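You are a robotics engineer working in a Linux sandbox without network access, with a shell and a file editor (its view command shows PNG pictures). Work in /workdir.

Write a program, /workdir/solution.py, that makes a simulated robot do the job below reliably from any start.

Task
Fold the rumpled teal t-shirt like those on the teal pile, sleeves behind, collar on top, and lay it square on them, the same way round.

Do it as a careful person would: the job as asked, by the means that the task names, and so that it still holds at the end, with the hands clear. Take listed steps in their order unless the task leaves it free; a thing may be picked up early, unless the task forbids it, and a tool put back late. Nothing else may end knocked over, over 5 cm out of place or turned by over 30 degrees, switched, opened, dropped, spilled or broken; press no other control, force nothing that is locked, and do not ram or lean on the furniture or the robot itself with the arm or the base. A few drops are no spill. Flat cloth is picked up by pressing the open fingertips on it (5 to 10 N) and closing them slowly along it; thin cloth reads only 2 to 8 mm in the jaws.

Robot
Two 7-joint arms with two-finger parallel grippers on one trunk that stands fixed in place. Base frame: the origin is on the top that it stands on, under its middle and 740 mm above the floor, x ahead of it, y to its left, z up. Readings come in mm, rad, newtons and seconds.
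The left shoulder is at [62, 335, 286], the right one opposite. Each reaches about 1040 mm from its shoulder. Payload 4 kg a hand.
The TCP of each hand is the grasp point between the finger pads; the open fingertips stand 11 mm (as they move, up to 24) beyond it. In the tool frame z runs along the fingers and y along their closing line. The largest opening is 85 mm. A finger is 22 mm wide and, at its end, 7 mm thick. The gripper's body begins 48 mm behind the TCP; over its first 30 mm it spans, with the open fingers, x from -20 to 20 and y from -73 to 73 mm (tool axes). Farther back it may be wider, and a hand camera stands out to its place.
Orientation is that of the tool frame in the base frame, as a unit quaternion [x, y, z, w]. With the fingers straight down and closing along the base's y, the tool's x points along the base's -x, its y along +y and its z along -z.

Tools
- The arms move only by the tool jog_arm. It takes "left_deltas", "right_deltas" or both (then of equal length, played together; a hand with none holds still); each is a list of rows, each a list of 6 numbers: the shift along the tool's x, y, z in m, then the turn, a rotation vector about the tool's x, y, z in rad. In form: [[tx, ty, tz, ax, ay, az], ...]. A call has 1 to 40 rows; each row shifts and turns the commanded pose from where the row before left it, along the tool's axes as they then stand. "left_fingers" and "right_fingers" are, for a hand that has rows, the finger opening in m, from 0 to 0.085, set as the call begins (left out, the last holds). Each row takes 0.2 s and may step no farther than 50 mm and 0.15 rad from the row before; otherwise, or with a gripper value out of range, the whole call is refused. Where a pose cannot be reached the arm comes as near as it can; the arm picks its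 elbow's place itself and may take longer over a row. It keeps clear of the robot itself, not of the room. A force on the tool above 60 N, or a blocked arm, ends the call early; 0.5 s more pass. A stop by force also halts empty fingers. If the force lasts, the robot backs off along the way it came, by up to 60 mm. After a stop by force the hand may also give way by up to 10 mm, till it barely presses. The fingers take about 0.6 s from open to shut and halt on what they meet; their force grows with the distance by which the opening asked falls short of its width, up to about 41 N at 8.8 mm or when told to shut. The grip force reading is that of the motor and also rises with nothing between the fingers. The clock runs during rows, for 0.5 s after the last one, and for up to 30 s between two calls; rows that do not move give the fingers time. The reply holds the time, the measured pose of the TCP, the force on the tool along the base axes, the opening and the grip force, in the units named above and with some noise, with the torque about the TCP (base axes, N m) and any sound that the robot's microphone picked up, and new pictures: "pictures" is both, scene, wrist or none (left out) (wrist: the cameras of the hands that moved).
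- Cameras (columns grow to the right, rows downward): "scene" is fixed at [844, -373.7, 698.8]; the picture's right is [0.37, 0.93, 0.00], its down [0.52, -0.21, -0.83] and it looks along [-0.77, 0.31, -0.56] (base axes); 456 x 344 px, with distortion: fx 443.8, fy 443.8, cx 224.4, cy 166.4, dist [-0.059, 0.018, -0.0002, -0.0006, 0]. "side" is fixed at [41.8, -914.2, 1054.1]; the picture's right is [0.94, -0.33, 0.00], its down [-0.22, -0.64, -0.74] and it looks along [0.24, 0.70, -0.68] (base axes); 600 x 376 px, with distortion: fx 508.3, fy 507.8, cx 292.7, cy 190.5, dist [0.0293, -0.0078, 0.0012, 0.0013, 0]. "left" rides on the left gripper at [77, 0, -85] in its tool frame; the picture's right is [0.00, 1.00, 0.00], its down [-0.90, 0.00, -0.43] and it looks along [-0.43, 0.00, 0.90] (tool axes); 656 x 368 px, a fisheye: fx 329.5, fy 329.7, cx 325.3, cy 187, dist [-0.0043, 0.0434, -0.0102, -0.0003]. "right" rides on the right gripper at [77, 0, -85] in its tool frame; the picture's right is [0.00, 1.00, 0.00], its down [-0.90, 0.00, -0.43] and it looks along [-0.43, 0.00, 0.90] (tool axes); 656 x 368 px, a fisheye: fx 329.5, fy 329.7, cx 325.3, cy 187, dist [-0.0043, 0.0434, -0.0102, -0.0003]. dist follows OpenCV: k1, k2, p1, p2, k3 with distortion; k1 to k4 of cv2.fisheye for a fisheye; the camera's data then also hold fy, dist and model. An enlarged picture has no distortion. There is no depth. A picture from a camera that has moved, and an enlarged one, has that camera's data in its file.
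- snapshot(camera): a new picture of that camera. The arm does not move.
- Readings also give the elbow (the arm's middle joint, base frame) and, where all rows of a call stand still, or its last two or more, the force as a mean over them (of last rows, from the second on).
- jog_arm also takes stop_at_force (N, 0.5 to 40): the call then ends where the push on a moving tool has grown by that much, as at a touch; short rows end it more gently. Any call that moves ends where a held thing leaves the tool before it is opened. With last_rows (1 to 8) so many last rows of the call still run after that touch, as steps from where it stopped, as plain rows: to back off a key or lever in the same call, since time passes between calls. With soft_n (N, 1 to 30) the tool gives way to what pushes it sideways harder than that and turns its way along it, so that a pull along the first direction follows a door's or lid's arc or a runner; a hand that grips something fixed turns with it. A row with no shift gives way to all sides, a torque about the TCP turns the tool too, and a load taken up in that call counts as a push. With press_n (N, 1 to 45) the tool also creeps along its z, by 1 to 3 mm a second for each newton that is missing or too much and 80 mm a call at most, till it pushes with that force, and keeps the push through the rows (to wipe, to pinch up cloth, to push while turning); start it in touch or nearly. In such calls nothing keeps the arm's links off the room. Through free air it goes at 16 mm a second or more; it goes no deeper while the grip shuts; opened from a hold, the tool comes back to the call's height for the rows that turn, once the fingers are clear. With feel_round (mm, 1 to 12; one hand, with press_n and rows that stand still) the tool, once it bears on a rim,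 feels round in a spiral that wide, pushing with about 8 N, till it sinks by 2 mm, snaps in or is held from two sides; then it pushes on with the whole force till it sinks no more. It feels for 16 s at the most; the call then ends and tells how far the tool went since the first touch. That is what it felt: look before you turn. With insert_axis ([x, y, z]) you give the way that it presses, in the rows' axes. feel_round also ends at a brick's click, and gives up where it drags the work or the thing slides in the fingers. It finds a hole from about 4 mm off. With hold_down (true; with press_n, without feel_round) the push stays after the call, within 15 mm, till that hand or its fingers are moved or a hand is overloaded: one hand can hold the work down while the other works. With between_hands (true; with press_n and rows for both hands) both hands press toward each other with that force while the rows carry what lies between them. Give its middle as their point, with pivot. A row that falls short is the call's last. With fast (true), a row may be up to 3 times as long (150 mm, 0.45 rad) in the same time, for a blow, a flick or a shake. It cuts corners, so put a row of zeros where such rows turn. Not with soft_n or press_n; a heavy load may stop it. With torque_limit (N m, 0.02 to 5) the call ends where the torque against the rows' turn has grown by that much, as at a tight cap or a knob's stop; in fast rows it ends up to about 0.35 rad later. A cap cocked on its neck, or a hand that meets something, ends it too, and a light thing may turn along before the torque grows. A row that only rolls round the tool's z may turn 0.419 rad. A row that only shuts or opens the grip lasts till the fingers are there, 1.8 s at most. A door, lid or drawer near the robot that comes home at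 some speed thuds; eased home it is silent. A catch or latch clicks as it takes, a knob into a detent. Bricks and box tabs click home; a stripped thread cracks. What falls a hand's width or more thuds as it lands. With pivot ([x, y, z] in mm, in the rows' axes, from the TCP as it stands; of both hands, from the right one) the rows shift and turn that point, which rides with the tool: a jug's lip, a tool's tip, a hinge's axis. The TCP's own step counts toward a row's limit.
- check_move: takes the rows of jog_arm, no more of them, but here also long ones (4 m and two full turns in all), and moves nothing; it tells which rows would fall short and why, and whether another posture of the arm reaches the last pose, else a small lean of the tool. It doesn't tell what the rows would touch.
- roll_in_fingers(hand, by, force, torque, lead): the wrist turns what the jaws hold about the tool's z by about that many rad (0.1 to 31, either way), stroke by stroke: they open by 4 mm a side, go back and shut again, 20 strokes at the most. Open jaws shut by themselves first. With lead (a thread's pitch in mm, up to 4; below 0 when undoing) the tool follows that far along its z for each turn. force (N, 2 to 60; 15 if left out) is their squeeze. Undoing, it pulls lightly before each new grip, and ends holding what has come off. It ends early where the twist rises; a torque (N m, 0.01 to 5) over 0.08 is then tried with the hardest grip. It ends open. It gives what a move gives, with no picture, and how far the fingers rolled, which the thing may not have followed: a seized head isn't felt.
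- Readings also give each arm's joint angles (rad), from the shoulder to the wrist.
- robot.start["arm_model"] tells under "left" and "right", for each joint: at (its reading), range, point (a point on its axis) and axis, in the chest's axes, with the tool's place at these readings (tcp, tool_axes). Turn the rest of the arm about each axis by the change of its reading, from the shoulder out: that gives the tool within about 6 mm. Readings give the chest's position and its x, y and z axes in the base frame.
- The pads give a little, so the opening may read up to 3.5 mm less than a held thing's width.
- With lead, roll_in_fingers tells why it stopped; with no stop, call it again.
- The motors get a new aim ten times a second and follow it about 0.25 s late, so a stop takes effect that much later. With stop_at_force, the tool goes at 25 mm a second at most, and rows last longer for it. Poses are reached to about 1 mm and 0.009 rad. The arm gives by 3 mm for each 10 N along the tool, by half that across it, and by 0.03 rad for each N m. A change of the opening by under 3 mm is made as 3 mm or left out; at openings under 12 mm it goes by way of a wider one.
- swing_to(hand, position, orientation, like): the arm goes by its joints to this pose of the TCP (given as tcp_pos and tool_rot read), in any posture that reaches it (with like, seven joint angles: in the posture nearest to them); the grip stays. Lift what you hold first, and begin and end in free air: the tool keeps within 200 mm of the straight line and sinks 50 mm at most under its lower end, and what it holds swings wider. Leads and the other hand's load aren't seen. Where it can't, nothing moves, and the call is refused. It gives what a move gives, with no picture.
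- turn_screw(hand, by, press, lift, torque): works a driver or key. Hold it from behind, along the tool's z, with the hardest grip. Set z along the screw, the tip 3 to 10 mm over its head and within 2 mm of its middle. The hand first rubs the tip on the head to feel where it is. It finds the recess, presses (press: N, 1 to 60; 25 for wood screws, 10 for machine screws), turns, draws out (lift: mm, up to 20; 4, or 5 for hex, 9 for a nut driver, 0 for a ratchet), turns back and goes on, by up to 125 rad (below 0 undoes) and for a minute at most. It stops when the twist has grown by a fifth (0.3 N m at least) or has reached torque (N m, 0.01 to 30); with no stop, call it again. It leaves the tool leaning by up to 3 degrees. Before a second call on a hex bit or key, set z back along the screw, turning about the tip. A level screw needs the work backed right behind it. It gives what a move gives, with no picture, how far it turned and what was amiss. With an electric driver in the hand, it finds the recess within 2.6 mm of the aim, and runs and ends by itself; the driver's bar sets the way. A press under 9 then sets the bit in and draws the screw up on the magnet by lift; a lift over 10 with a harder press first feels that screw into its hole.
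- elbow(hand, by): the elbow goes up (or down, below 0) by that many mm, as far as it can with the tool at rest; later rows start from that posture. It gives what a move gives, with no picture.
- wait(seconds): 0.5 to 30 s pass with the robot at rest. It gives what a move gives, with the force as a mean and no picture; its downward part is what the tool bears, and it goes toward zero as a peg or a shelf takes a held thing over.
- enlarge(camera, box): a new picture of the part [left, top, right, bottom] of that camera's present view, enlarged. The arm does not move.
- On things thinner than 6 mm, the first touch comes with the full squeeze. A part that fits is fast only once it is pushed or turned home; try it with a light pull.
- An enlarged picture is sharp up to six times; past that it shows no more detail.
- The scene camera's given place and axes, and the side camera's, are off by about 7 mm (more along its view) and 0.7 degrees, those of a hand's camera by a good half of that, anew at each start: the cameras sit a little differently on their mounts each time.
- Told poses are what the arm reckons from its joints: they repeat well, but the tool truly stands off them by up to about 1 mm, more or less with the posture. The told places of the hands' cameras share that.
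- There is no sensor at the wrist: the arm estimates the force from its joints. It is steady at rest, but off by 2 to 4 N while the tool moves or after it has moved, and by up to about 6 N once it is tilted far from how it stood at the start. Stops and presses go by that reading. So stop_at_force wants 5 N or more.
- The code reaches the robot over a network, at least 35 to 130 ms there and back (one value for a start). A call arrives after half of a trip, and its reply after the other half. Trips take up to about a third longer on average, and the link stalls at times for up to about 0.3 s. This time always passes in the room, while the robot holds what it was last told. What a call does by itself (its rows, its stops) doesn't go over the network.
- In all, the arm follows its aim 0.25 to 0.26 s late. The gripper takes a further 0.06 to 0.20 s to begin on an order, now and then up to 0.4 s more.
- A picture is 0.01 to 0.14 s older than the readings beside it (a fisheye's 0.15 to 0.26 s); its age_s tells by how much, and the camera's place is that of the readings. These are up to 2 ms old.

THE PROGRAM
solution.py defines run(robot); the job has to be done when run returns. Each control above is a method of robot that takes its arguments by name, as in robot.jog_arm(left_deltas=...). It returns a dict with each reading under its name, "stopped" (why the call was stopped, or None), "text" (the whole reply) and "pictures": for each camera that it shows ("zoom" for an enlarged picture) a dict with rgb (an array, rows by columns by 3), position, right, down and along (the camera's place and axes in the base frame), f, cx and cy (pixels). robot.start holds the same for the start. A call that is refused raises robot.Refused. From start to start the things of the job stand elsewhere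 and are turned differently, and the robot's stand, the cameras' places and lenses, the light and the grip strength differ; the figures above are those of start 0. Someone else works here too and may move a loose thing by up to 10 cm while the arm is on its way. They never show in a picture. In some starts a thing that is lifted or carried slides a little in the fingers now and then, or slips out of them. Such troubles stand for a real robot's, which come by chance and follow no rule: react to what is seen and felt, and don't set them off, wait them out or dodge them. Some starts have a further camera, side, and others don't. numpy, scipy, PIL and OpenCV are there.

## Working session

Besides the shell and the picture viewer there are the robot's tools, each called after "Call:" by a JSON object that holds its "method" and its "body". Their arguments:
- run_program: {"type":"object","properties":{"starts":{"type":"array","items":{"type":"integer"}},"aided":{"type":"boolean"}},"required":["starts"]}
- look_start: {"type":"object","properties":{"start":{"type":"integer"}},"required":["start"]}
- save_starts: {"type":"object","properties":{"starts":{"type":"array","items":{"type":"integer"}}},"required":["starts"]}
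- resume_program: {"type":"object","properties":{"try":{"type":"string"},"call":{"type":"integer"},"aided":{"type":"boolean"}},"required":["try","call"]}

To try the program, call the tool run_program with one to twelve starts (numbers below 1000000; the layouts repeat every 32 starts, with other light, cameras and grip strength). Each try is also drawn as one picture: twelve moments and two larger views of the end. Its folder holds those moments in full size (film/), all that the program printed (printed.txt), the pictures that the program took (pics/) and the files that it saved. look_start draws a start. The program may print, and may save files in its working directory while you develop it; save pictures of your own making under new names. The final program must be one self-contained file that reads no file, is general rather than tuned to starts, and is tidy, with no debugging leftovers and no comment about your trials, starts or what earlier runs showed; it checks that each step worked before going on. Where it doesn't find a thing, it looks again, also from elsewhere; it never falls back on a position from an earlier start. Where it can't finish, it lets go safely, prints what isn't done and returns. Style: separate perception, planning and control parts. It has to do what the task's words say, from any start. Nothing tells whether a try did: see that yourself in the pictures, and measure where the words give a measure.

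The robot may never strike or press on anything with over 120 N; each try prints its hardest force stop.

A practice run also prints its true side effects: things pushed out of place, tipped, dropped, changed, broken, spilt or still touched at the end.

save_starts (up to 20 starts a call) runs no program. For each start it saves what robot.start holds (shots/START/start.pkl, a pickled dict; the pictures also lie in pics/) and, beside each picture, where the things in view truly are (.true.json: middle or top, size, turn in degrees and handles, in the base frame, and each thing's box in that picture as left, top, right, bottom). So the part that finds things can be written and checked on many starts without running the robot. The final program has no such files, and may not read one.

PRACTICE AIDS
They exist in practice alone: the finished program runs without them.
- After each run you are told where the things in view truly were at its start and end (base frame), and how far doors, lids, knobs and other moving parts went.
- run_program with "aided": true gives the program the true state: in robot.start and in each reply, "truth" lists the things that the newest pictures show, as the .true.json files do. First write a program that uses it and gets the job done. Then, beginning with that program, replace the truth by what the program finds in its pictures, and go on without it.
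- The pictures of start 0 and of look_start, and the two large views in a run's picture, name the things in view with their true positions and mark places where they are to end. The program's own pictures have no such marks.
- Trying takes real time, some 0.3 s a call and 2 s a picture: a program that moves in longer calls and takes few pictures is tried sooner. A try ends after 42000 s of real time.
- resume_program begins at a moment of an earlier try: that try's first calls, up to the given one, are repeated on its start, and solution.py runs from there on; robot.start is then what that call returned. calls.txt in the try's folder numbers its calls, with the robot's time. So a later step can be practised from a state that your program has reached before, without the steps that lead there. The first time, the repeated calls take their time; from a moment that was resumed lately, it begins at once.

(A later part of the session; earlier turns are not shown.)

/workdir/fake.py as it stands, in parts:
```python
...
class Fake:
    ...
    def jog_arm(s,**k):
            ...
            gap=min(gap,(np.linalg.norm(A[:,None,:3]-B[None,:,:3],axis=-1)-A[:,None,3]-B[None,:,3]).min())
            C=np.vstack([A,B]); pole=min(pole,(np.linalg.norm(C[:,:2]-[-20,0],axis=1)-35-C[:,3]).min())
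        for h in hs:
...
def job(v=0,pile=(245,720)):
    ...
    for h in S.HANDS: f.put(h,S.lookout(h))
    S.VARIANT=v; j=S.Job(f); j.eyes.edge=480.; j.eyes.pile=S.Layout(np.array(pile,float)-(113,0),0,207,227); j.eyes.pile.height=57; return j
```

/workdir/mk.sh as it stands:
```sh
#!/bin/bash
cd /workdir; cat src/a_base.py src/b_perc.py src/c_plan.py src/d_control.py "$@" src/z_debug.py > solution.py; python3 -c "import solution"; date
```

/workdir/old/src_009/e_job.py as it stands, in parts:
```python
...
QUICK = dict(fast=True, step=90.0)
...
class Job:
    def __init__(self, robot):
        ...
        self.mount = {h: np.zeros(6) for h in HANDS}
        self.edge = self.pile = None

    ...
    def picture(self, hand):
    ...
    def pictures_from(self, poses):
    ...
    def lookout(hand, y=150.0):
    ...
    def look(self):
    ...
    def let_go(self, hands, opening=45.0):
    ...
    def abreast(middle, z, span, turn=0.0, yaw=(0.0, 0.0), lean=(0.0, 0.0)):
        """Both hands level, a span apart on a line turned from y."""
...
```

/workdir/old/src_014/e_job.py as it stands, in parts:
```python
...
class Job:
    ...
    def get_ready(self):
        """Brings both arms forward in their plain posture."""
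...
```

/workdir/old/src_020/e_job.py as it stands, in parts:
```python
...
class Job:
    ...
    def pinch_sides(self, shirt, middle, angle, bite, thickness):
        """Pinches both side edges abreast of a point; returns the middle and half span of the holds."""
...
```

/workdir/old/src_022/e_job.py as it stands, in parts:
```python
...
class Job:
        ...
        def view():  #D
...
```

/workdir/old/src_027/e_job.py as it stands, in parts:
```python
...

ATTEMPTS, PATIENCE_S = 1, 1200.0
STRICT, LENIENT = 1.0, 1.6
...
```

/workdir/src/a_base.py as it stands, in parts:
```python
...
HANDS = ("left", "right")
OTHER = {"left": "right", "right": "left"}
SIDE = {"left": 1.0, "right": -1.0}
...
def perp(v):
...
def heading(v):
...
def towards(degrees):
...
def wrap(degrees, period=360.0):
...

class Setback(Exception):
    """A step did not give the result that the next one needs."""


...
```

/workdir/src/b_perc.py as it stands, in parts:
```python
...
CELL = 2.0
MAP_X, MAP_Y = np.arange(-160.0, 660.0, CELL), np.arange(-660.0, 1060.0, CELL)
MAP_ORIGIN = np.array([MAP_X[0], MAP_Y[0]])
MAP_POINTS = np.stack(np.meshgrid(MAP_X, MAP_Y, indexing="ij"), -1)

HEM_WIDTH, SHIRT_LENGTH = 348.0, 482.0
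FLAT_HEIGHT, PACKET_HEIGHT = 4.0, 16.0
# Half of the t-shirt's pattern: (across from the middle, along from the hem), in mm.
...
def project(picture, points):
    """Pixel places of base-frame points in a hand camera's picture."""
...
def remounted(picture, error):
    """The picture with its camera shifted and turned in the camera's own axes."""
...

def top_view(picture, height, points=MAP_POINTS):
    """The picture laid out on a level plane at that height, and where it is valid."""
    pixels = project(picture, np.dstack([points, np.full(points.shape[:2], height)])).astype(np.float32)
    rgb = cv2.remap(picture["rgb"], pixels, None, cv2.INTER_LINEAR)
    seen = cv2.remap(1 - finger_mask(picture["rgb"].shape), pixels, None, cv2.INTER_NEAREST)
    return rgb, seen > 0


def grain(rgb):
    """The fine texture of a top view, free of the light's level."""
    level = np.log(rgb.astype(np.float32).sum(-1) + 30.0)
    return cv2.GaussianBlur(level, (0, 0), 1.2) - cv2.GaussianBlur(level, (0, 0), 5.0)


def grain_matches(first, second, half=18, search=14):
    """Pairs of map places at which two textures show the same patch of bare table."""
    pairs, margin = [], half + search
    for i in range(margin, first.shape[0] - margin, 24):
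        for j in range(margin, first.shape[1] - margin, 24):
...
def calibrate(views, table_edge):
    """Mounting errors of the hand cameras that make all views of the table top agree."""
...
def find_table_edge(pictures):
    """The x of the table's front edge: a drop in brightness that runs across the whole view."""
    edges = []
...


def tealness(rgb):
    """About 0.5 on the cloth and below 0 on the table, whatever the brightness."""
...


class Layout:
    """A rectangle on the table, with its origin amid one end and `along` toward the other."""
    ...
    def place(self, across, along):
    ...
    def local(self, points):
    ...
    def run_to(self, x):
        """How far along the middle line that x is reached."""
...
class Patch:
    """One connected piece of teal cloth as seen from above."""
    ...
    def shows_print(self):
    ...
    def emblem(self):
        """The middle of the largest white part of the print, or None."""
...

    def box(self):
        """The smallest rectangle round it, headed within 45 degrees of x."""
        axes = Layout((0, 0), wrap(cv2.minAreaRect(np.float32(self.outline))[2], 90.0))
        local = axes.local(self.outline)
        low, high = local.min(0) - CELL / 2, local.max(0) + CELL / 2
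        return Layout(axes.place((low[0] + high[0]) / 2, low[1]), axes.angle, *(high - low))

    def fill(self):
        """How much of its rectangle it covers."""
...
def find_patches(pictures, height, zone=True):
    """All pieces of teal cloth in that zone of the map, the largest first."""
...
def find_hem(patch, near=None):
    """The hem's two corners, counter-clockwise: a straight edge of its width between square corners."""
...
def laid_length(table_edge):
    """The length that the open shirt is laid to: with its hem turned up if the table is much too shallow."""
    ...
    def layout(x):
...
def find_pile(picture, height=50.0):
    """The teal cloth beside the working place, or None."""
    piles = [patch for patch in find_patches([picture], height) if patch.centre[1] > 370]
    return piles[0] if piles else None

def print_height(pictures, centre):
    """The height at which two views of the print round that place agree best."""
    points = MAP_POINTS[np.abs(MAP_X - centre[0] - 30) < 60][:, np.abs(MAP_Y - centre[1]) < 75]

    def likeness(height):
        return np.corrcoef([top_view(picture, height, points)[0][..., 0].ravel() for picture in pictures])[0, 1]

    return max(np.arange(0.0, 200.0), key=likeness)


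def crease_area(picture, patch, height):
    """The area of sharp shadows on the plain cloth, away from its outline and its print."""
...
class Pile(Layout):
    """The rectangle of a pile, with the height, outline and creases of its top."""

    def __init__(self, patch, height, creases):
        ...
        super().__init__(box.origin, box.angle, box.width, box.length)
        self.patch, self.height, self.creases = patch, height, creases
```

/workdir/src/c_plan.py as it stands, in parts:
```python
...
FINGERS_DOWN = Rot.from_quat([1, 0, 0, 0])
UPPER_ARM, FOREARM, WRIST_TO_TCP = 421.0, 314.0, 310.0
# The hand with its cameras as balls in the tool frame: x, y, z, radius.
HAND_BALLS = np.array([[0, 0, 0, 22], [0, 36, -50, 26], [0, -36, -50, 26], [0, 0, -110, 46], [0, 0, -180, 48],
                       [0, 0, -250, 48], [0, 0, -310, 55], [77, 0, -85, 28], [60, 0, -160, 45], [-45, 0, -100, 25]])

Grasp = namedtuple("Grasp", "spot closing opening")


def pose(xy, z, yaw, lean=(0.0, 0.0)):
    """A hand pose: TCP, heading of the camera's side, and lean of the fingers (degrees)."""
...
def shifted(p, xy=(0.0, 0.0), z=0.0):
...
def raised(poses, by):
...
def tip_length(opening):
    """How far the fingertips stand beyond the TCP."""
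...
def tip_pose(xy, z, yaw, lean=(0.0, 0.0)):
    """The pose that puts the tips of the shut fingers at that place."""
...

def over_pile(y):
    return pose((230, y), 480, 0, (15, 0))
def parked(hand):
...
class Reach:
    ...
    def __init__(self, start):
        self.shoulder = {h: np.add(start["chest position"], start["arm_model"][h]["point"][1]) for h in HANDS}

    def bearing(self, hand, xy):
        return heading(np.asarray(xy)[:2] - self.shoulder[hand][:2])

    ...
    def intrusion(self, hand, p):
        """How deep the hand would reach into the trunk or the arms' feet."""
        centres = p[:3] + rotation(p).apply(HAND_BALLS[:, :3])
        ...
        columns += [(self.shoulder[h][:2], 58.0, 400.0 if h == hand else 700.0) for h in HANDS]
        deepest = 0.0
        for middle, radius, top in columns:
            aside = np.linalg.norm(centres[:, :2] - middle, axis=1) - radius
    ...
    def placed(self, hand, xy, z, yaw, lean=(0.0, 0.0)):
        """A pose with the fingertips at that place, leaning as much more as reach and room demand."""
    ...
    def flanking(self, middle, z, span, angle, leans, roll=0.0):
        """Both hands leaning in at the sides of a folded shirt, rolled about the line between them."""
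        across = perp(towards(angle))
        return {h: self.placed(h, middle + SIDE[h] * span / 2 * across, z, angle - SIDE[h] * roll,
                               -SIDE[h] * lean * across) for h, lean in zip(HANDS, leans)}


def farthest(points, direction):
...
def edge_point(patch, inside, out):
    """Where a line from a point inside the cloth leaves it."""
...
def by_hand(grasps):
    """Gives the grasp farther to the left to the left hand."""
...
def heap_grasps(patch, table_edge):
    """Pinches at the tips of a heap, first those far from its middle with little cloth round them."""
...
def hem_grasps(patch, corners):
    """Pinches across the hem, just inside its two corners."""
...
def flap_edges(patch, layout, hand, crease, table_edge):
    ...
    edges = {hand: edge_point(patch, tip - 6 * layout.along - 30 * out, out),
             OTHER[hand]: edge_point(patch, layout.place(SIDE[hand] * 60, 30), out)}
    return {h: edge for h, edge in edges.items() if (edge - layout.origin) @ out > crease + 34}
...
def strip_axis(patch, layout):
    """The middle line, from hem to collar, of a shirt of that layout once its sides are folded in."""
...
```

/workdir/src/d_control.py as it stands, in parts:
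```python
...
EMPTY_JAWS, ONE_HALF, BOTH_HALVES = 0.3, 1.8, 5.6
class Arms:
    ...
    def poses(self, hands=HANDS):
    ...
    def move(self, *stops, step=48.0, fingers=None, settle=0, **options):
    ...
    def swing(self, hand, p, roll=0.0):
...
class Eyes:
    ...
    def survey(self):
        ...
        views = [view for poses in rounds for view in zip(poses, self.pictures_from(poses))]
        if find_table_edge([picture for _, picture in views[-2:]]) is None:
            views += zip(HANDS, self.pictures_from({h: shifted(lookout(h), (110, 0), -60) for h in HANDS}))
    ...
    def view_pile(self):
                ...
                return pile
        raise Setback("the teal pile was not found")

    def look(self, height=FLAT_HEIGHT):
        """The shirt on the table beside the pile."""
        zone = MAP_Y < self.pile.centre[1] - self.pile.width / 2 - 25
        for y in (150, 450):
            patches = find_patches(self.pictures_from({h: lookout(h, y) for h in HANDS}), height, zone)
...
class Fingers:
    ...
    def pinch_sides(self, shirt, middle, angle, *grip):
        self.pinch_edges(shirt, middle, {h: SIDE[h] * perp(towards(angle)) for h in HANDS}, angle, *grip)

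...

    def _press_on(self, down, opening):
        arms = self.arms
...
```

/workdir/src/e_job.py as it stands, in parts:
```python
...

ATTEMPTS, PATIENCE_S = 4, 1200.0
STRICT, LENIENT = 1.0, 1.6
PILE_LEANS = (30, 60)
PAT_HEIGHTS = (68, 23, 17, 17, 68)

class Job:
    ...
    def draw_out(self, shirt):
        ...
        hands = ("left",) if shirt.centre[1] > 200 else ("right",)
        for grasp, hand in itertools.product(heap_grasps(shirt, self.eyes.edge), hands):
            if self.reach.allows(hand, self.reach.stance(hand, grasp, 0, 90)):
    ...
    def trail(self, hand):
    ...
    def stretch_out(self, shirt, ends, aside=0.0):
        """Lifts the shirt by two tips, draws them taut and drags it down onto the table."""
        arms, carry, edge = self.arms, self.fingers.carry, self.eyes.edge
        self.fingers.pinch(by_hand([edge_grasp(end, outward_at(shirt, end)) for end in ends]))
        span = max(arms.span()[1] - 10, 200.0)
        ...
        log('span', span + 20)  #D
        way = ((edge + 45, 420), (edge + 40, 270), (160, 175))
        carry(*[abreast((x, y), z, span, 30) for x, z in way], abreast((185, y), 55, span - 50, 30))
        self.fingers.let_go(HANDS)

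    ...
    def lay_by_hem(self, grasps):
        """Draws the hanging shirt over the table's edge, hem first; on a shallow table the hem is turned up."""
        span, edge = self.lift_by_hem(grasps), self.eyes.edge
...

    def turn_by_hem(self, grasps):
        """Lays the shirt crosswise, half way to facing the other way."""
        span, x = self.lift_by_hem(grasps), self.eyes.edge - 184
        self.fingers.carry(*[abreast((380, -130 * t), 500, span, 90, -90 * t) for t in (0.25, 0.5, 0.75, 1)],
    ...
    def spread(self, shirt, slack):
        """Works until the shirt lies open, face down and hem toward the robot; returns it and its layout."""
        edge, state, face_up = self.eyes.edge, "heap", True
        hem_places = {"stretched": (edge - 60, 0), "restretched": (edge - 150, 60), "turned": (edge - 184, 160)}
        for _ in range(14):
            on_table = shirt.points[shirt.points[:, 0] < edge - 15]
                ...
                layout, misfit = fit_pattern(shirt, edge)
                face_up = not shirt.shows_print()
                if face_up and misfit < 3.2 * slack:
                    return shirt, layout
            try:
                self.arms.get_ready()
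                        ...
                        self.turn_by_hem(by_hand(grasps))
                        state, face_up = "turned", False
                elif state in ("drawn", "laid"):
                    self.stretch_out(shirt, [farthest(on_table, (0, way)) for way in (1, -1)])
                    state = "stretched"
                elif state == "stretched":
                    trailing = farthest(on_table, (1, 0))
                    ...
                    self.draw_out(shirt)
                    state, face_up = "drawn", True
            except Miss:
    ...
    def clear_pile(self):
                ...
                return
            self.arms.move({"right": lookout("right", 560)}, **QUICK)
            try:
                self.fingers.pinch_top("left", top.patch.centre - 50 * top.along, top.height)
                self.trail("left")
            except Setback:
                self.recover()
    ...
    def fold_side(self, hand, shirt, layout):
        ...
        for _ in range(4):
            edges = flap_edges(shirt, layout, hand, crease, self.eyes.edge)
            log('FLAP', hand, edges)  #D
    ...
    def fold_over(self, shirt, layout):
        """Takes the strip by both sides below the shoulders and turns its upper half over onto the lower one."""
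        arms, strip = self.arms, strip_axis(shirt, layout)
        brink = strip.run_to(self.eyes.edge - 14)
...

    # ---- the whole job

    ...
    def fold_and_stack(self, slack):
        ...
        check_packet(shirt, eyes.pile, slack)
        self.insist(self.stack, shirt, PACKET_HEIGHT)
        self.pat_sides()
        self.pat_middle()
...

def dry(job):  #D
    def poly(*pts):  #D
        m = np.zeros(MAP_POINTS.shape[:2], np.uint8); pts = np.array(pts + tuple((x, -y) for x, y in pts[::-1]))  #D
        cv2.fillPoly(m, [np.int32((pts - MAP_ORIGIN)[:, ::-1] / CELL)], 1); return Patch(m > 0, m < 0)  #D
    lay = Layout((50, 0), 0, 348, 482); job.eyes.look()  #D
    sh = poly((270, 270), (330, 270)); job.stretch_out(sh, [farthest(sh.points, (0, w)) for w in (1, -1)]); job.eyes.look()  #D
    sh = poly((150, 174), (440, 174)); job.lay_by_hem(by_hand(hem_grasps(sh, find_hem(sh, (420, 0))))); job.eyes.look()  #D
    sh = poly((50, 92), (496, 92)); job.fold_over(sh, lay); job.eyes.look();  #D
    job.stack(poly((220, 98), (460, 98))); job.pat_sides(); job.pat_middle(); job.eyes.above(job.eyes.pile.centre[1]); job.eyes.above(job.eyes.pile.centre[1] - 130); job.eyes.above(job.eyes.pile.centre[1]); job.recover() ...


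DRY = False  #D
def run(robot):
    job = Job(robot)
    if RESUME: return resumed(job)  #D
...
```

```bash
cd /workdir && python3 - <<'E'
def sub(f, *pairs):
    s=open(f).read()
    for a,b in pairs:
        assert s.count(a)==1,(f,a,s.count(a))
        s=s.replace(a,b)
    open(f,'w').write(s)
open('sub.py','w').write('''def sub(f, *pairs):
    f='/workdir/src/'+{'a':'a_base','b':'b_perc','c':'c_plan','d':'d_control','e':'e_job'}[f]+'.py'
    s=open(f).read()
    for a,b in pairs:
        assert s.count(a)==1,(f,a,s.count(a))
        s=s.replace(a,b)
    open(f,'w').write(s)
def between(f,a,b,new):
    f='/workdir/src/'+{'a':'a_base','b':'b_perc','c':'c_plan','d':'d_control','e':'e_job'}[f]+'.py'
    s=open(f).read(); assert s.count(a)==1,(a,s.count(a)); i=s.index(a); j=s.index(b,i) if b else len(s)
    open(f,'w').write(s[:i]+new+s[j:])
''')
from sub import *
sub('b',
("np.arange(-660.0, 1060.0, CELL)","np.arange(-1000.0, 1000.0, CELL)"),
("HEM_WIDTH, SHIRT_LENGTH = 348.0, 482.0\n","FLOOR = -740.0\nHEM_WIDTH, SHIRT_LENGTH = 348.0, 482.0\n"),
('''def top_view(picture, height, points=MAP_POINTS):
    """The picture laid out on a level plane at that height, and where it is valid."""
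    pixels = project(picture, np.dstack([points, np.full(points.shape[:2], height)])).astype(np.float32)
''','''def level(points, height):
    return np.dstack([points, np.full(points.shape[:2], height)])


def view_of(picture, points):
    """The picture's colours at a grid of base-frame points, and where they are valid."""
    pixels = project(picture, points).astype(np.float32)
'''),
('''    return rgb, seen > 0
''','''    return rgb, seen > 0


def top_view(picture, height, points=MAP_POINTS):
    return view_of(picture, level(points, height))


def likeness(pictures, points, feature):
    """How well two pictures agree if what they show lies at that grid of points."""
    (first, seen), (second, seen_too) = (view_of(picture, points) for picture in pictures)
    both = ndimage.binary_erosion(seen & seen_too, iterations=6, border_value=1)
    return np.corrcoef(feature(first)[both], feature(second)[both])[0, 1] if both.sum() > 100 else 0.0
'''),
('''    """The fine texture of a top view, free of the light's level."""
    level = np.log(rgb.astype(np.float32).sum(-1) + 30.0)
    return cv2.GaussianBlur(level, (0, 0), 1.2) - cv2.GaussianBlur(level, (0, 0), 5.0)
''','''    """The fine texture of a view, free of the light's level."""
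    light = np.log(rgb.astype(np.float32).sum(-1) + 30.0)
    return cv2.GaussianBlur(light, (0, 0), 1.2) - cv2.GaussianBlur(light, (0, 0), 5.0)
'''),
('''    """The x of the table's front edge: a drop in brightness that runs across the whole view."""''','''    """The x at which the table ends ahead: a drop in brightness that runs across the whole view."""'''),
('''def tealness(rgb):''','''def shows_wall(pictures, table_edge):
    """Whether two views past the table's edge agree better on a wall there than on the floor below."""
    grid = np.moveaxis(np.mgrid[20:320:4.0, -400:400:4.0], 0, -1)
    wall = np.dstack([np.full(grid.shape[:2], table_edge), grid[..., ::-1]])
    floor = level(2 * grid + (table_edge + 280, 0), FLOOR)
    log('wall', [round(likeness(pictures, wall + (gap, 0, 0), grain), 2) for gap in range(-8, 50, 4)], 'floor', [round(likeness(pictures, floor + (0, 0, z), grain), 2) for z in range(-60, 61, 20)])  #D
    return (max(likeness(pictures, wall + (gap, 0, 0), grain) for gap in range(-8, 50, 4))
            > max(likeness(pictures, floor + (0, 0, error), grain) for error in range(-60, 61, 20)))


def tealness(rgb):'''),
('''    def box(self):
        """The smallest rectangle round it, headed within 45 degrees of x."""
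        axes = Layout((0, 0), wrap(cv2.minAreaRect(np.float32(self.outline))[2], 90.0))
''','''    def box(self):
        """The smallest rectangle round it, headed toward the print if that shows, else away from the robot."""
        way = heading(self.emblem() - self.centre) if self.shows_print() else 0.0
        axes = Layout((0, 0), way + wrap(cv2.minAreaRect(np.float32(self.outline))[2] - way, 90.0))
'''),
('''    piles = [patch for patch in find_patches([picture], height) if patch.centre[1] > 370]
''','''    side = np.sign(picture["position"][1])
    piles = [patch for patch in find_patches([picture], height) if side * patch.centre[1] > 370]
'''),
('''    points = MAP_POINTS[np.abs(MAP_X - centre[0] - 30) < 60][:, np.abs(MAP_Y - centre[1]) < 75]

    def likeness(height):
        return np.corrcoef([top_view(picture, height, points)[0][..., 0].ravel() for picture in pictures])[0, 1]

    return max(np.arange(0.0, 200.0), key=likeness)
''','''    points = MAP_POINTS[np.abs(MAP_X - centre[0]) < 60][:, np.abs(MAP_Y - centre[1]) < 75]
    return max(np.arange(0.0, 200.0), key=lambda z: likeness(pictures, level(points, z), lambda rgb: rgb[..., 0]))
'''),
('''    """The rectangle of a pile, with the height, outline and creases of its top."""''','''    """The rectangle of a pile from collar to fold, with the height, outline and creases of its top."""'''),
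('''        self.patch, self.height, self.creases = patch, height, creases
''','''        self.patch, self.height, self.creases = patch, height, creases
        self.hand = nearer_hand(self.centre[1])
'''))
sub('a',('''class Setback(''','''def nearer_hand(y):
    return "left" if y > 0 else "right"


class Setback('''))
sub('c',
('''def over_pile(y):''','''def looking_ahead(hand):
    return pose((320, SIDE[hand] * 150), 500, 0, (38, 0))


def over_pile(y):'''),
('''[1]) for h in HANDS}

    def bearing''','''[1]) for h in HANDS}
        self.wall = np.inf

    def bearing'''),
('''into the trunk or the arms' feet."""''','''into the trunk, the arms' feet or a wall ahead."""'''),
("        deepest = 0.0\n","        deepest = max((centres[:, 0] + HAND_BALLS[:, 3]).max() + 15.0 - self.wall, 0.0)\n"),
('''        across = perp(towards(angle))
        return {h: self.placed(h, middle + SIDE[h] * span / 2 * across, z, angle - SIDE[h] * roll,
                               -SIDE[h] * lean * across) for h, lean in zip(HANDS, leans)}
''','''        return {h: self.placed(h, middle + span / 2 * out, z, wrap(angle, 180.0) - SIDE[h] * roll, -leans[h] * out)
                for h, out in sides_of(angle).items()}


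def sides_of(angle):
    """The ways out to each hand's side of a thing that lies along that heading."""
    return {h: SIDE[h] * perp(towards(wrap(angle, 180.0))) for h in HANDS}


def pile_leans(pile):
    """The hand from the other side has to lean far to reach the pile."""
    return {pile.hand: 30, OTHER[pile.hand]: 60}


def way_by_tips(table):
    """The (x, z) through which a shirt that hangs from two tips is brought down onto the table."""
    if table.walled:
        return [(table.edge - 135, 420), (160, 175)]
    return [(table.edge + 45, 420), (table.edge + 40, 270), (160, 175 + 1.2 * (WORK_DEPTH - table.front))]


def way_by_hem(table):
    """The (x, z, lean) through which the hem is laid down near the robot, and the fingers' way out of it."""
    lying = [(174, 67, -15), (90, 16, -30)]
    if table.walled:
        return [(table.edge - 45, 480, 38), (table.edge - 130, 410, 25)] + lying, (-35, 0, 0)
    over_edge = [(table.edge + 60, 476, 0), (table.edge + 50, 266, 0), (table.edge - 130, 176, 0)]
    if laid_length(table.edge) == SHIRT_LENGTH:
        return over_edge + lying, (-35, 0, 0)
    rise, last = (145, 155, 165)[np.random.default_rng().integers(3)], (84, 95)[np.random.default_rng().integers(2)]
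    log('TURNUP', rise, last)  #D
    return over_edge + [(80, rise, -30), (62, 70, -35), (64, 40, -40), (last, 18, -48)], (40, 0, 25)
'''),
("UPPER_ARM, FOREARM,","WORK_DEPTH = 480.0\nUPPER_ARM, FOREARM,"),
('''Grasp = namedtuple("Grasp", "spot closing opening")
''','''Grasp = namedtuple("Grasp", "spot closing opening")
# Where the table ends ahead, whether a wall stands there, and the front of the part that is worked on.
Table = namedtuple("Table", "edge walled front")
'''),
("edge_point(patch, layout.place(SIDE[hand] * 60, 30), out)}","edge_point(patch, layout.place(SIDE[hand] * 60, max(30, (SHIRT_LENGTH - layout.length + 15) * BEYOND)), out)}"),
("WORK_DEPTH = 480.0\n","WORK_DEPTH = 480.0\nBEYOND = np.random.default_rng().integers(2)\n"),
)
sub('d',
("        self.edge = self.pile = None","        self.table = self.pile = None"),
("        self.pinch_edges(shirt, middle, {h: SIDE[h] * perp(towards(angle)) for h in HANDS}, angle, *grip)","        self.pinch_edges(shirt, middle, sides_of(angle), wrap(angle, 180.0), *grip)"),
('''    def _press_on(''','''    def twist(self, hand, spot, turn):
        """Presses the open fingertips on a folded shirt and turns it on the table."""
        arms = self.arms
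        force = (3, 5, 8)[np.random.default_rng().integers(3)]; log('TWIST', turn, force)  #D
        yaw = arms.reach.bearing(hand, spot) - turn / 2
        self._press_on({hand: pose(spot, PACKET_HEIGHT + tip_length(85), yaw)}, 85)
        arms.move({hand: pose(spot, arms.aim[hand][2], yaw + turn)}, press_n=force)
        arms.move(raised(arms.poses([hand]), 100))

    def _press_on('''),
)
between('d','''        if find_table_edge([picture for _, picture in views[-2:]]) is None:''','''        raise Setback("the teal pile was not found")''','''        for shift in (0, -120):
            ahead = self.pictures_from({h: shifted(looking_ahead(h), (0, shift)) for h in HANDS})
            edge = find_table_edge(ahead)
            if edge is not None:
                break
        else:
            raise Setback("no table edge was found to run across in front of the robot")
        self.mount = calibrate(views, edge)
        ahead = [remounted(picture, self.mount[h]) for h, picture in zip(HANDS, ahead)]
        edge = find_table_edge(ahead) or edge
        self.table = Table(edge, shows_wall(ahead, edge), min(edge, WORK_DEPTH))
        if self.table.walled:
            self.arms.reach.wall = edge
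        log('edge', self.table, 'mount', {h: (m * [1, 1, 1, 1000, 1000, 1000]).round(1).tolist() for h, m in self.mount.items()})  #D
        self.pile = self.view_pile()

    def above(self, y):
        return self.pictures_from({nearer_hand(y): over_pile(y)})[0]

    def view_pile(self):
        """The pile as it now is, seen from above and from aside."""
        places = (600, -600, 760, -760) if self.pile is None else self.pile.centre[1] + np.array([0, -100, 100])
        for y in places:
            rough = find_pile(self.above(y))
            if rough is not None:
                aside, above = (self.above(rough.centre[1] - np.sign(y) * shift) for shift in (130, 0))
                height = print_height((aside, above), rough.centre + 30 * (self.pile or rough.box()).along)
                patch = find_pile(above, height) or rough
                pile = Pile(patch, height, crease_area(above, patch, height))
                if self.pile is None: log('pile (array([%.1f, %.1f])' % tuple(pile.centre), pile, height)  #D
                return pile
''')
sub('d',("        zone = MAP_Y < self.pile.centre[1] - self.pile.width / 2 - 25\n","        aside = SIDE[self.pile.hand] * MAP_Y\n        zone = (-660 < aside) & (aside < abs(self.pile.centre[1]) - self.pile.width / 2 - 25)\n"))
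sub('e',
("PILE_LEANS = (30, 60)\n",""),
("ATTEMPTS, PATIENCE_S = 4,","ATTEMPTS, PATIENCE_S = 1,"),
("heap_grasps(shirt, self.eyes.edge)","heap_grasps(shirt, self.eyes.table.edge)"),
("        arms, carry, edge = self.arms, self.fingers.carry, self.eyes.edge\n","        arms, carry = self.arms, self.fingers.carry\n"),
('''        way = ((edge + 45, 420), (edge + 40, 270), (160, 175))
        carry(*[abreast((x, y), z, span, 30) for x, z in way], abreast((185, y), 55, span - 50, 30))
''','''        carry(*[abreast((x, y), z, span, 30) for x, z in way_by_tips(self.eyes.table)],
              abreast((185, y), 55, span - 50, 30))
'''),
("self.eyes.edge - 184","self.eyes.table.front - 184"),
('''        edge, state, face_up = self.eyes.edge, "heap", True
        hem_places = {"stretched": (edge - 60, 0), "restretched": (edge - 150, 60), "turned": (edge - 184, 160)}
        for _ in range(14):''','''        (edge, _, front), state, face_up = self.eyes.table, "heap", True
        hem_places = {"stretched": (front - 60, 0), "restretched": (front - 150, 60), "turned": (front - 184, 160)}
        for _ in range(10):'''),
('''                face_up = not shirt.shows_print()
                if face_up and misfit < 3.2 * slack:
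                    return shirt, layout
''','''                face_up = shirt.shows_print()
                if not face_up and misfit < 3.2 * slack:
                    return shirt, layout
'''),
('''state, face_up = "turned", False''','''state, face_up = "turned", not face_up'''),
('''                    state = "stretched"
''','''                    state, face_up = "stretched", not face_up
'''),
('''state, face_up = "drawn", True''','''state, face_up = "drawn", False'''),
("crease, self.eyes.edge)","crease, self.eyes.table.edge)"),
('''            self.arms.move({"right": lookout("right", 560)}, **QUICK)
            try:
                self.fingers.pinch_top("left", top.patch.centre - 50 * top.along, top.height)
                self.trail("left")
''','''            self.arms.move({OTHER[top.hand]: lookout(OTHER[top.hand], 560)}, **QUICK)
            try:
                self.fingers.pinch_top(top.hand, top.patch.centre - 50 * eyes.pile.along, top.height)
                self.trail(top.hand)
'''),
)
between('e','''        """Draws the hanging shirt over''','''    def turn_by_hem''','''        """Draws the hanging shirt onto the table, hem first; on a shallow table the hem is turned up."""
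        span, (way, slide) = self.lift_by_hem(grasps), way_by_hem(self.eyes.table)
        self.fingers.carry(*[{h: tip_pose((x, SIDE[h] * span / 2), z, -SIDE[h] * 90, (lean, 0)) for h in HANDS}
                             for x, z, lean in way])
        self.fingers.let_go(HANDS, 28, dict.fromkeys(HANDS, slide))

''')
between('e','''        arms, strip = self.arms, strip_axis''','''    # ---- the whole job''','''        arms, table, strip = self.arms, self.eyes.table, strip_axis(shirt, layout)
        held = min(strip.length - 62, strip.run_to(table.edge - 14) - strip.width / 2 * abs(strip.across[0]))
        radius = held - strip.length + SHIRT_LENGTH / 2 + 4
        log('STRIP', shirt.box(), 'fill', shirt.fill(), 'held', held, 'radius', radius, strip)  #D
        arms.get_ready()
        self.fingers.pinch_sides(shirt, strip.place(0, held), strip.angle, 34, 4.0, ONE_HALF)
        span = arms.span()[1] + 6

        def stop(a):
            """On the arc; where a wall cuts it short, rising draws the strip just as far."""
            along = strip.run_to(table.front - 14) + radius * np.cos(a)
            short = max(along - strip.run_to(self.reach.wall - 125), 0.0)
            return self.reach.flanking(strip.place(0, along - short), 22 + 0.8 * radius * np.sin(a) + 1.2 * short,
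                                       span, strip.angle, dict.fromkeys(HANDS, 52), np.degrees(a) + 20 * np.sin(a))

        self.fingers.carry(raised(arms.poses(), 15), *map(stop, np.radians(np.arange(0, 181, 20))), step=40)
        self.fingers.let_go(HANDS, 28, {h: (*(45 * out), 14) for h, out in sides_of(strip.angle).items()})
        arms.get_ready(swing=True)

    # ---- stacking

    def turn_round(self, shirt):
        """Turns the packet on the table until it lies about the same way round as the pile; returns it."""
        for _ in range(3):
            packet = shirt.box()
            turn = wrap(self.eyes.pile.angle - packet.angle)
            if abs(turn) < 12:
                return shirt
            hand = nearer_hand(packet.centre[1])
            self.arms.move({h: parked(h) for h in HANDS}, **QUICK)
            self.fingers.twist(hand, packet.centre, turn)
            shirt = self.eyes.look(PACKET_HEIGHT)
            log('PACKET', shirt.box(), 'fill', shirt.fill())  #D
        raise Setback("it could not be turned the same way round as the pile")

    def stack(self, shirt, layout):
        """Carries the packet by both sides near its collar and draws it onto the pile."""
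        arms, carry, packet, pile = self.arms, self.fingers.carry, shirt.box(), self.eyes.pile
        held = packet.length - min(175, layout.length - SHIRT_LENGTH / 2 - 26)
        arms.get_ready()
        self.fingers.pinch_sides(shirt, packet.place(0, held), packet.angle, 44, 8.0, BOTH_HALVES)
        middle, span = arms.span()
        goal = pile.place(*packet.local(middle) + (-3, 1 + (pile.length - packet.length) / 2))

        def stop(place, over, angle=pile.angle - 1.5, spread=0):
            return self.reach.flanking(np.asarray(place), pile.height + over, span + spread, angle, pile_leans(pile))

        lane = self.eyes.table.front - 100
        carry(raised(arms.poses(), 25), stop(middle + 20 * packet.along, 100 - pile.height, packet.angle),
              stop((lane, middle[1]), 203), step=35)
        carry(stop((lane, goal[1] - SIDE[pile.hand] * 80), 203), stop(goal + 135 * pile.along, 203), step=35, settle=2)
        way = ((125, 158), (75, 108), (38, 58), (22, 31))
        carry(*[stop(goal + ahead * pile.along, over) for ahead, over in way], stop(goal, 24, spread=6), step=25)
        self.fingers.let_go(HANDS, 27, {h: (*(45 * out), 14) for h, out in sides_of(pile.angle).items()}, rise=50)

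    def pat_sides(self):
        """Pats the two sides of the stacked shirt flat and draws the hands back."""
        arms, pile = self.arms, self.eyes.pile
        near, far, side = pile.hand, OTHER[pile.hand], SIDE[pile.hand]

        def stop(along, over, span=pile.width - 60):
            return self.reach.flanking(pile.place(0, along), pile.height + over, span, pile.angle, pile_leans(pile), 90)

        arms.move(stop(150, 90, pile.width), fingers=70)
        arms.move(*[stop(along, over) for along in (150, 115, 80) for over in PAT_HEIGHTS], step=25)
        arms.move({near: shifted(arms.aim[near], z=60),
                   far: self.reach.placed(far, (305, pile.centre[1] - side * 220), pile.height + 140, side * 45,
                                          (0, side * 55))})
        arms.move({far: self.reach.placed(far, (400, 0), 300, 0, (0, side * 30))}, **QUICK)
        arms.swing(far, parked(far))
        arms.swing(near, over_pile(pile.centre[1]))

    def pat_middle(self):
        """Pats the middle of the stacked shirt flat with one hand."""
        pile = self.eyes.pile

        def stop(along, over):
            return {pile.hand: tip_pose(pile.place(0, along), pile.height + over - 6, wrap(pile.angle, 180.0))}

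        self.arms.move(stop(180, 90), fingers=60, **QUICK)
        self.arms.move(*[stop(along, over) for along in (180, 145, 110, 75) for over in PAT_HEIGHTS], step=25)

''')
sub('e',("        self.insist(self.stack, shirt, PACKET_HEIGHT)\n","        self.insist(lambda packet: self.stack(packet, layout), self.turn_round(shirt), PACKET_HEIGHT)\n"))
between('e','def dry(job)','DRY = False','''def dry(job):  #D
    def poly(*pts):  #D
        m = np.zeros(MAP_POINTS.shape[:2], np.uint8); pts = np.array(pts + tuple((x, -y) for x, y in pts[::-1]))  #D
        cv2.fillPoly(m, [np.int32((pts - MAP_ORIGIN)[:, ::-1] / CELL)], 1); return Patch(m > 0, m < 0)  #D
    lay = Layout((50, 0), 0, 348, laid_length(job.eyes.table.edge)); job.eyes.look(); pile = job.eyes.pile; f = job.eyes.table.front  #D
    sh = poly((270, 270), (330, 270)); job.stretch_out(sh, [farthest(sh.points, (0, w)) for w in (1, -1)]); job.eyes.look()  #D
    sh = poly((150, 174), (420, 174)); job.lay_by_hem(by_hand(hem_grasps(sh, find_hem(sh, (420, 0))))); job.eyes.look()  #D
    sh = poly((50, 92), (496, 92)); job.fold_over(sh, lay); job.eyes.look()  #D
    sh = poly((f - 260, 98), (f - 20, 98)); sh.printed = np.linalg.norm(MAP_POINTS - sh.centre - 45 * pile.along, axis=-1) < 30  #D
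    job.arms.move({h: parked(h) for h in HANDS}, **QUICK); job.fingers.twist('right', sh.centre, 180); job.eyes.look()  #D
    job.stack(sh, lay); job.pat_sides(); job.pat_middle(); job.eyes.above(pile.centre[1]); job.eyes.above(pile.centre[1] - SIDE[pile.hand] * 130); job.eyes.above(pile.centre[1])  #D


''')
E
sed -i 's/j.eyes.edge=480.; j.eyes.pile=S.Layout(np.array(pile,float)-(113,0),0,207,227); j.eyes.pile.height=57; return j/j.eyes.table=S.Table(v,v>560,min(v,480)); j.reach.wall=v if v>560 else np.inf; a=180*(pile[1]<0); j.eyes.pile=S.Layout(np.array(pile,float)-113*S.towards(a),a,207,227); j.eyes.pile.height=57; j.eyes.pile.hand=S.nearer_hand(pile[1]); return j/; s/C=np.vstack(\[A,B\]); pole/C=np.vstack([A,B]); s.xm=max(s.xm if i else 0,(C[:,0]+C[:,3]).max()); pole/; s/gap %.0f pole %.0f.%(gap,pole)/gap %.0f pole %.0f xmax %.0f'"'"'%(gap,pole,s.xm)/' fake.py
cat > t3.py <<'E'
import sys; sys.path.insert(0,'/workdir')
import fake, solution as S
S.DRY=False; S.BOTH_HALVES=1
j=fake.job(float(sys.argv[1]),(float(sys.argv[2]),float(sys.argv[3]))); j.eyes.look=lambda:j.eyes.pictures_from({h: S.lookout(h) for h in S.HANDS}); j.eyes.pictures_from({h: S.looking_ahead(h) for h in S.HANDS}); S.dry(j)
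E
./mk.sh src/e_job.py; python3 t3.py 620 155 -717 | sed -E 's/ +/ /g; s/\[ /[/g' | cut -c1-260
```

```text
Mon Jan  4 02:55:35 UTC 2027
1 rows 4 l [320. 150. 500.] q[54 -16 -9 96 31 82 -62] r [320. -150. 500.] q[54 -16 -9 96 31 82 -62] gap 176 pole 122 xmax 356 
2 rows 4 l [245. 150. 550.] q[55 -13 -5 75 15 104 -55] r [245. -150. 550.] q[55 -13 -5 75 15 104 -55] gap 179 pole 129 xmax 337 
3 rows 6 l [302. 262. 114.] q[40 18 33 133 -16 39 5] r [302. -264. 114.] q[40 18 33 133 -16 39 6] gap 218 pole 174 xmax 423 
4 rows 3 l [302. 262. 29.] q[28 32 20 138 -33 21 21] r [302. -264. 29.] q[28 32 20 138 -34 21 22] gap 363 pole 239 xmax 423 
5 rows 3 l [302. 262. 29.] q[28 32 20 138 -33 21 21] r [302. -264. 29.] q[28 32 20 138 -34 21 22] gap 364 pole 253 xmax 423 
6 rows 1 l [302. 262. 29.] q[28 32 20 138 -33 21 21] r [302. -264. 29.] q[28 32 20 138 -34 21 22] gap 364 pole 253 xmax 423 
7 rows 8 l [380. 258. 440.] q[51 2 41 81 -1 98 19] r [380. -258. 440.] q[52 2 41 81 -1 98 19] gap 364 pole 225 xmax 477 
8 rows 1 l [380. 285. 440.] q[49 1 43 82 0 98 23] r [380. -285. 440.] q[50 1 43 82 0 98 23] gap 420 pole 259 xmax 477 
9 rows 15 l [185. 250. 55.] q[56 30 30 143 -22 33 25] r [185. -250. 55.] q[56 31 30 143 -23 33 25] gap 217 pole 177 xmax 582 
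10 rows 1 l [185. 250. 55.] q[56 30 30 143 -22 33 25] r [185. -250. 55.] q[56 31 30 143 -23 33 25] gap 217 pole 177 xmax 327 
11 rows 4 l [185. 250. 155.] q[69 11 42 136 -5 56 7] r [185. -250. 155.] q[70 11 42 136 -5 56 7] gap 217 pole 167 xmax 327 
12 rows 7 l [245. 150. 550.] q[84 -14 12 76 22 107 -64] r [245. -150. 550.] q[84 -14 12 76 22 107 -64] gap 181 pole 140 xmax 321 
13 rows 6 l [416. 163. 113.] q[56 32 45 114 -31 47 96] r [416. -164. 113.] q[57 32 45 114 -31 47 96] gap 117 pole 149 xmax 478 
14 rows 3 l [416. 163. 28.] q[49 41 35 118 -42 34 105] r [416. -164. 28.] q[49 41 35 118 -42 34 105] gap 117 pole 185 xmax 478 
15 rows 3 l [416. 163. 28.] q[49 41 35 118 -42 34 105] r [416. -164. 28.] q[49 41 35 118 -42 34 105] gap 117 pole 201 xmax 478 
16 rows 1 l [416. 163. 28.] q[49 41 35 118 -42 34 105] r [416. -164. 28.] q[49 41 35 118 -42 34 105] gap 117 pole 201 xmax 478 
17 rows 14 l [400. 171. 520.] q[72 7 58 63 -8 105 73] r [400. -171. 520.] q[72 7 58 63 -8 105 73] gap 117 pole 165 xmax 478 
18 rows 21 l [102. 171. 37.] q[61 41 29 142 -52 44 108] r [102. -171. 37.] q[62 41 29 142 -52 44 108] gap 88 pole 125 xmax 584 
19 rows 1 l [102. 171. 37.] q[61 41 29 142 -52 44 108] r [102. -171. 37.] q[62 41 29 142 -52 44 108] gap 88 pole 125 xmax 314 
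20 rows 5 l [67. 171. 137.] q[78 17 39 142 -33 56 80] r [67. -171. 137.] q[78 17 40 142 -33 57 80] gap 31 pole 87 xmax 297 
21 rows 9 l [245. 150. 550.] q[78 -14 9 76 20 107 -62] r [245. -150. 550.] q[79 -14 9 76 21 107 -62] gap 121 pole 122 xmax 317 
22 rows 4 l [440. 200. 320.] q[60 17 55 91 -14 80 -3] r [440. -200. 320.] q[60 17 56 91 -14 80 -3] gap 205 pole 188 xmax 545 
23 rows 3 l [472. 84. 114.] q[28 34 -1 98 -5 46 -25] r [472. -84. 114.] q[28 34 -1 98 -5 46 -25] gap 51 pole 254 xmax 577 
24 rows 3 l [472. 84. 29.] q[27 43 -1 102 -5 33 -24] r [472. -84. 29.] q[27 43 -1 102 -5 33 -24] gap 51 pole 254 xmax 577 
25 rows 3 l [472. 84. 29.] q[27 43 -1 102 -5 33 -24] r [472. -84. 29.] q[27 43 -1 102 -5 33 -24] gap 52 pole 254 xmax 577 
26 rows 2 l [472. 77. 26.] q[25 43 -3 102 -7 32 -22] r [472. -77. 26.] q[26 43 -3 102 -7 32 -22] gap 41 pole 257 xmax 577 
27 rows 2 l [472. 74. 26.] q[24 43 -5 103 -7 31 -21] r [472. -74. 26.] q[24 43 -5 103 -7 31 -21] gap 39 pole 259 xmax 577 
28 rows 3 l [472. 71. 26.] q[19 44 -9 104 -10 28 -17] r [472. -71. 26.] q[19 44 -9 104 -10 28 -17] gap 40 pole 263 xmax 577 
29 rows 37 l [286. 85. 39.] q[-26 61 -48 139 43 -5 133] r [286. -85. 39.] q[-26 61 -48 139 43 -5 133] gap 41 pole 219 xmax 600 
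30 rows 1 l [286. 85. 39.] q[-26 61 -48 139 43 -5 133] r [286. -85. 39.] q[-26 61 -48 139 43 -5 133] gap 126 pole 219 xmax 430 
31 rows 4 l [286. 130. 153.] q[-53 58 -83 137 33 26 132] r [286. -130. 153.] q[-52 58 -83 137 33 26 132] gap 216 pole 244 xmax 383 
32 rows 6 l [245. 150. 550.] q[35 -14 -17 75 10 103 -48] r [245. -150. 550.] q[35 -14 -17 75 10 103 -48] gap 181 pole 140 xmax 489 
33 rows 3 l [400. 330. 450.] q[30 -12 22 94 7 78 -8] r [400. -330. 450.] q[30 -12 22 94 7 78 -8] gap 299 pole 215 xmax 471 
34 rows 6 r [340. 0. 117.] q[48 30 -2 105 1 45 -90] gap 224 pole 204 xmax 471 
35 rows 3 r [340. 0. 32.] q[48 40 -2 109 2 31 -91] gap 234 pole 203 xmax 471 
36 rows 3 r [340. 0. 32.] q[48 40 -2 109 2 31 -91] gap 254 pole 203 xmax 471 
37 rows 25 r [340. -0. 32.] q[19 51 -48 108 52 46 44] gap 254 pole 207 xmax 471 
38 rows 3 r [340. -0. 132.] q[14 42 -57 103 41 59 53] gap 221 pole 236 xmax 471 
39 rows 11 l [245. 150. 550.] q[36 -14 -16 75 10 103 -49] r [245. -150. 550.] q[-21 -23 -37 75 -11 104 -21] gap 161 pole 138 xmax 454 
40 rows 4 l [440. 200. 320.] q[26 13 9 89 -2 78 -17] r [440. -200. 320.] q[-21 21 -56 88 17 80 -36] gap 205 pole 170 xmax 545 
41 rows 3 l [394. 85. 114.] q[32 27 2 113 -12 37 -22] r [394. -85. 114.] q[29 27 -3 113 -8 36 -25] gap 61 pole 246 xmax 530 
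42 rows 3 l [394. 85. 29.] q[30 38 -1 117 -15 22 -18] r [394. -85. 29.] q[28 38 -5 117 -9 22 -23] gap 61 pole 247 xmax 499 
43 rows 3 l [394. 85. 29.] q[30 38 -1 117 -15 22 -18] r [394. -85. 29.] q[28 38 -5 117 -9 22 -23] gap 61 pole 250 xmax 499 
44 rows 2 l [394. 79. 27.] q[26 38 -5 118 -17 20 -15] r [394. -79. 27.] q[24 38 -8 118 -11 19 -20] gap 52 pole 255 xmax 499 
45 rows 2 l [394. 73. 28.] q[17 39 -14 120 -20 15 -8] r [394. -73. 28.] q[15 40 -17 120 -14 15 -14] gap 53 pole 264 xmax 499 
46 rows 4 l [394. 72. 27.] q[0 44 -30 123 -22 8 1] r [394. -72. 27.] q[-1 45 -31 123 -15 8 -6] gap 60 pole 264 xmax 499 
47 rows 11 l [382. 82. 272.] q[-53 47 -77 122 -26 32 9] r [378. -73. 281.] q[-22 12 -47 111 -24 50 -11] gap 68 pole 261 xmax 499 
48 rows 31 l [81. -632. 270.] q[79 71 -12 23 -34 34 -56] r [71. -785. 282.] q[-98 41 -18 58 8 106 81] gap 20 pole 70 xmax 491 
49 rows 11 l [210. -629. 93.] q[74 81 -12 30 -31 14 -42] r [205. -790. 102.] q[-85 58 -18 60 5 91 69] gap 21 pole 69 xmax 318 
50 rows 1 l [210. -629. 93.] q[74 81 -12 30 -31 14 -42] r [205. -790. 102.] q[-85 58 -18 60 5 91 69] gap 68 pole 90 xmax 318 
51 rows 3 l [210. -584. 157.] q[70 68 -18 51 -34 7 -34] r [205. -835. 166.] q[-84 60 -17 44 5 105 70] gap 62 pole 113 xmax 318 
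52 rows 13 l [122. -593. 158.] q[68 72 -36 49 6 8 21] r [118. -832. 168.] q[-97 62 -37 46 22 108 160] gap 22 pole 114 xmax 313 
53 rows 27 l [188. -623. 137.] q[74 75 -21 37 8 10 15] r [188. -802. 146.] q[-93 61 -38 55 20 101 152] gap 21 pole 94 xmax 254 
54 rows 7 l [305. -478. 211.] q[53 56 -28 67 -10 11 -5] r [188. -802. 206.] q[-92 57 -39 49 18 108 152] gap 51 pole 108 xmax 392 
55 rows 6 l [400. 12. 321.] q[4 13 -26 98 -24 57 -18] gap 162 pole 213 xmax 505 
56 rows 4 r [88. -717. 165.] q[-86 21 1 110 0 49 86] gap 574 pole 254 xmax 471 
57 rows 35 r [193. -717. 143.] q[-72 25 -1 108 0 47 71] gap 574 pole 254 xmax 471 
58 rows 6 r [230. -717. 480.] q[-79 13 -3 62 -14 101 73] gap 574 pole 254 xmax 471 
59 rows 4 r [230. -587. 480.] q[-77 -4 -5 81 -15 98 69] gap 543 pole 225 xmax 471 
60 rows 4 r [230. -717. 480.] q[-79 13 -2 62 -14 101 73] gap 575 pole 254 xmax 471 
```

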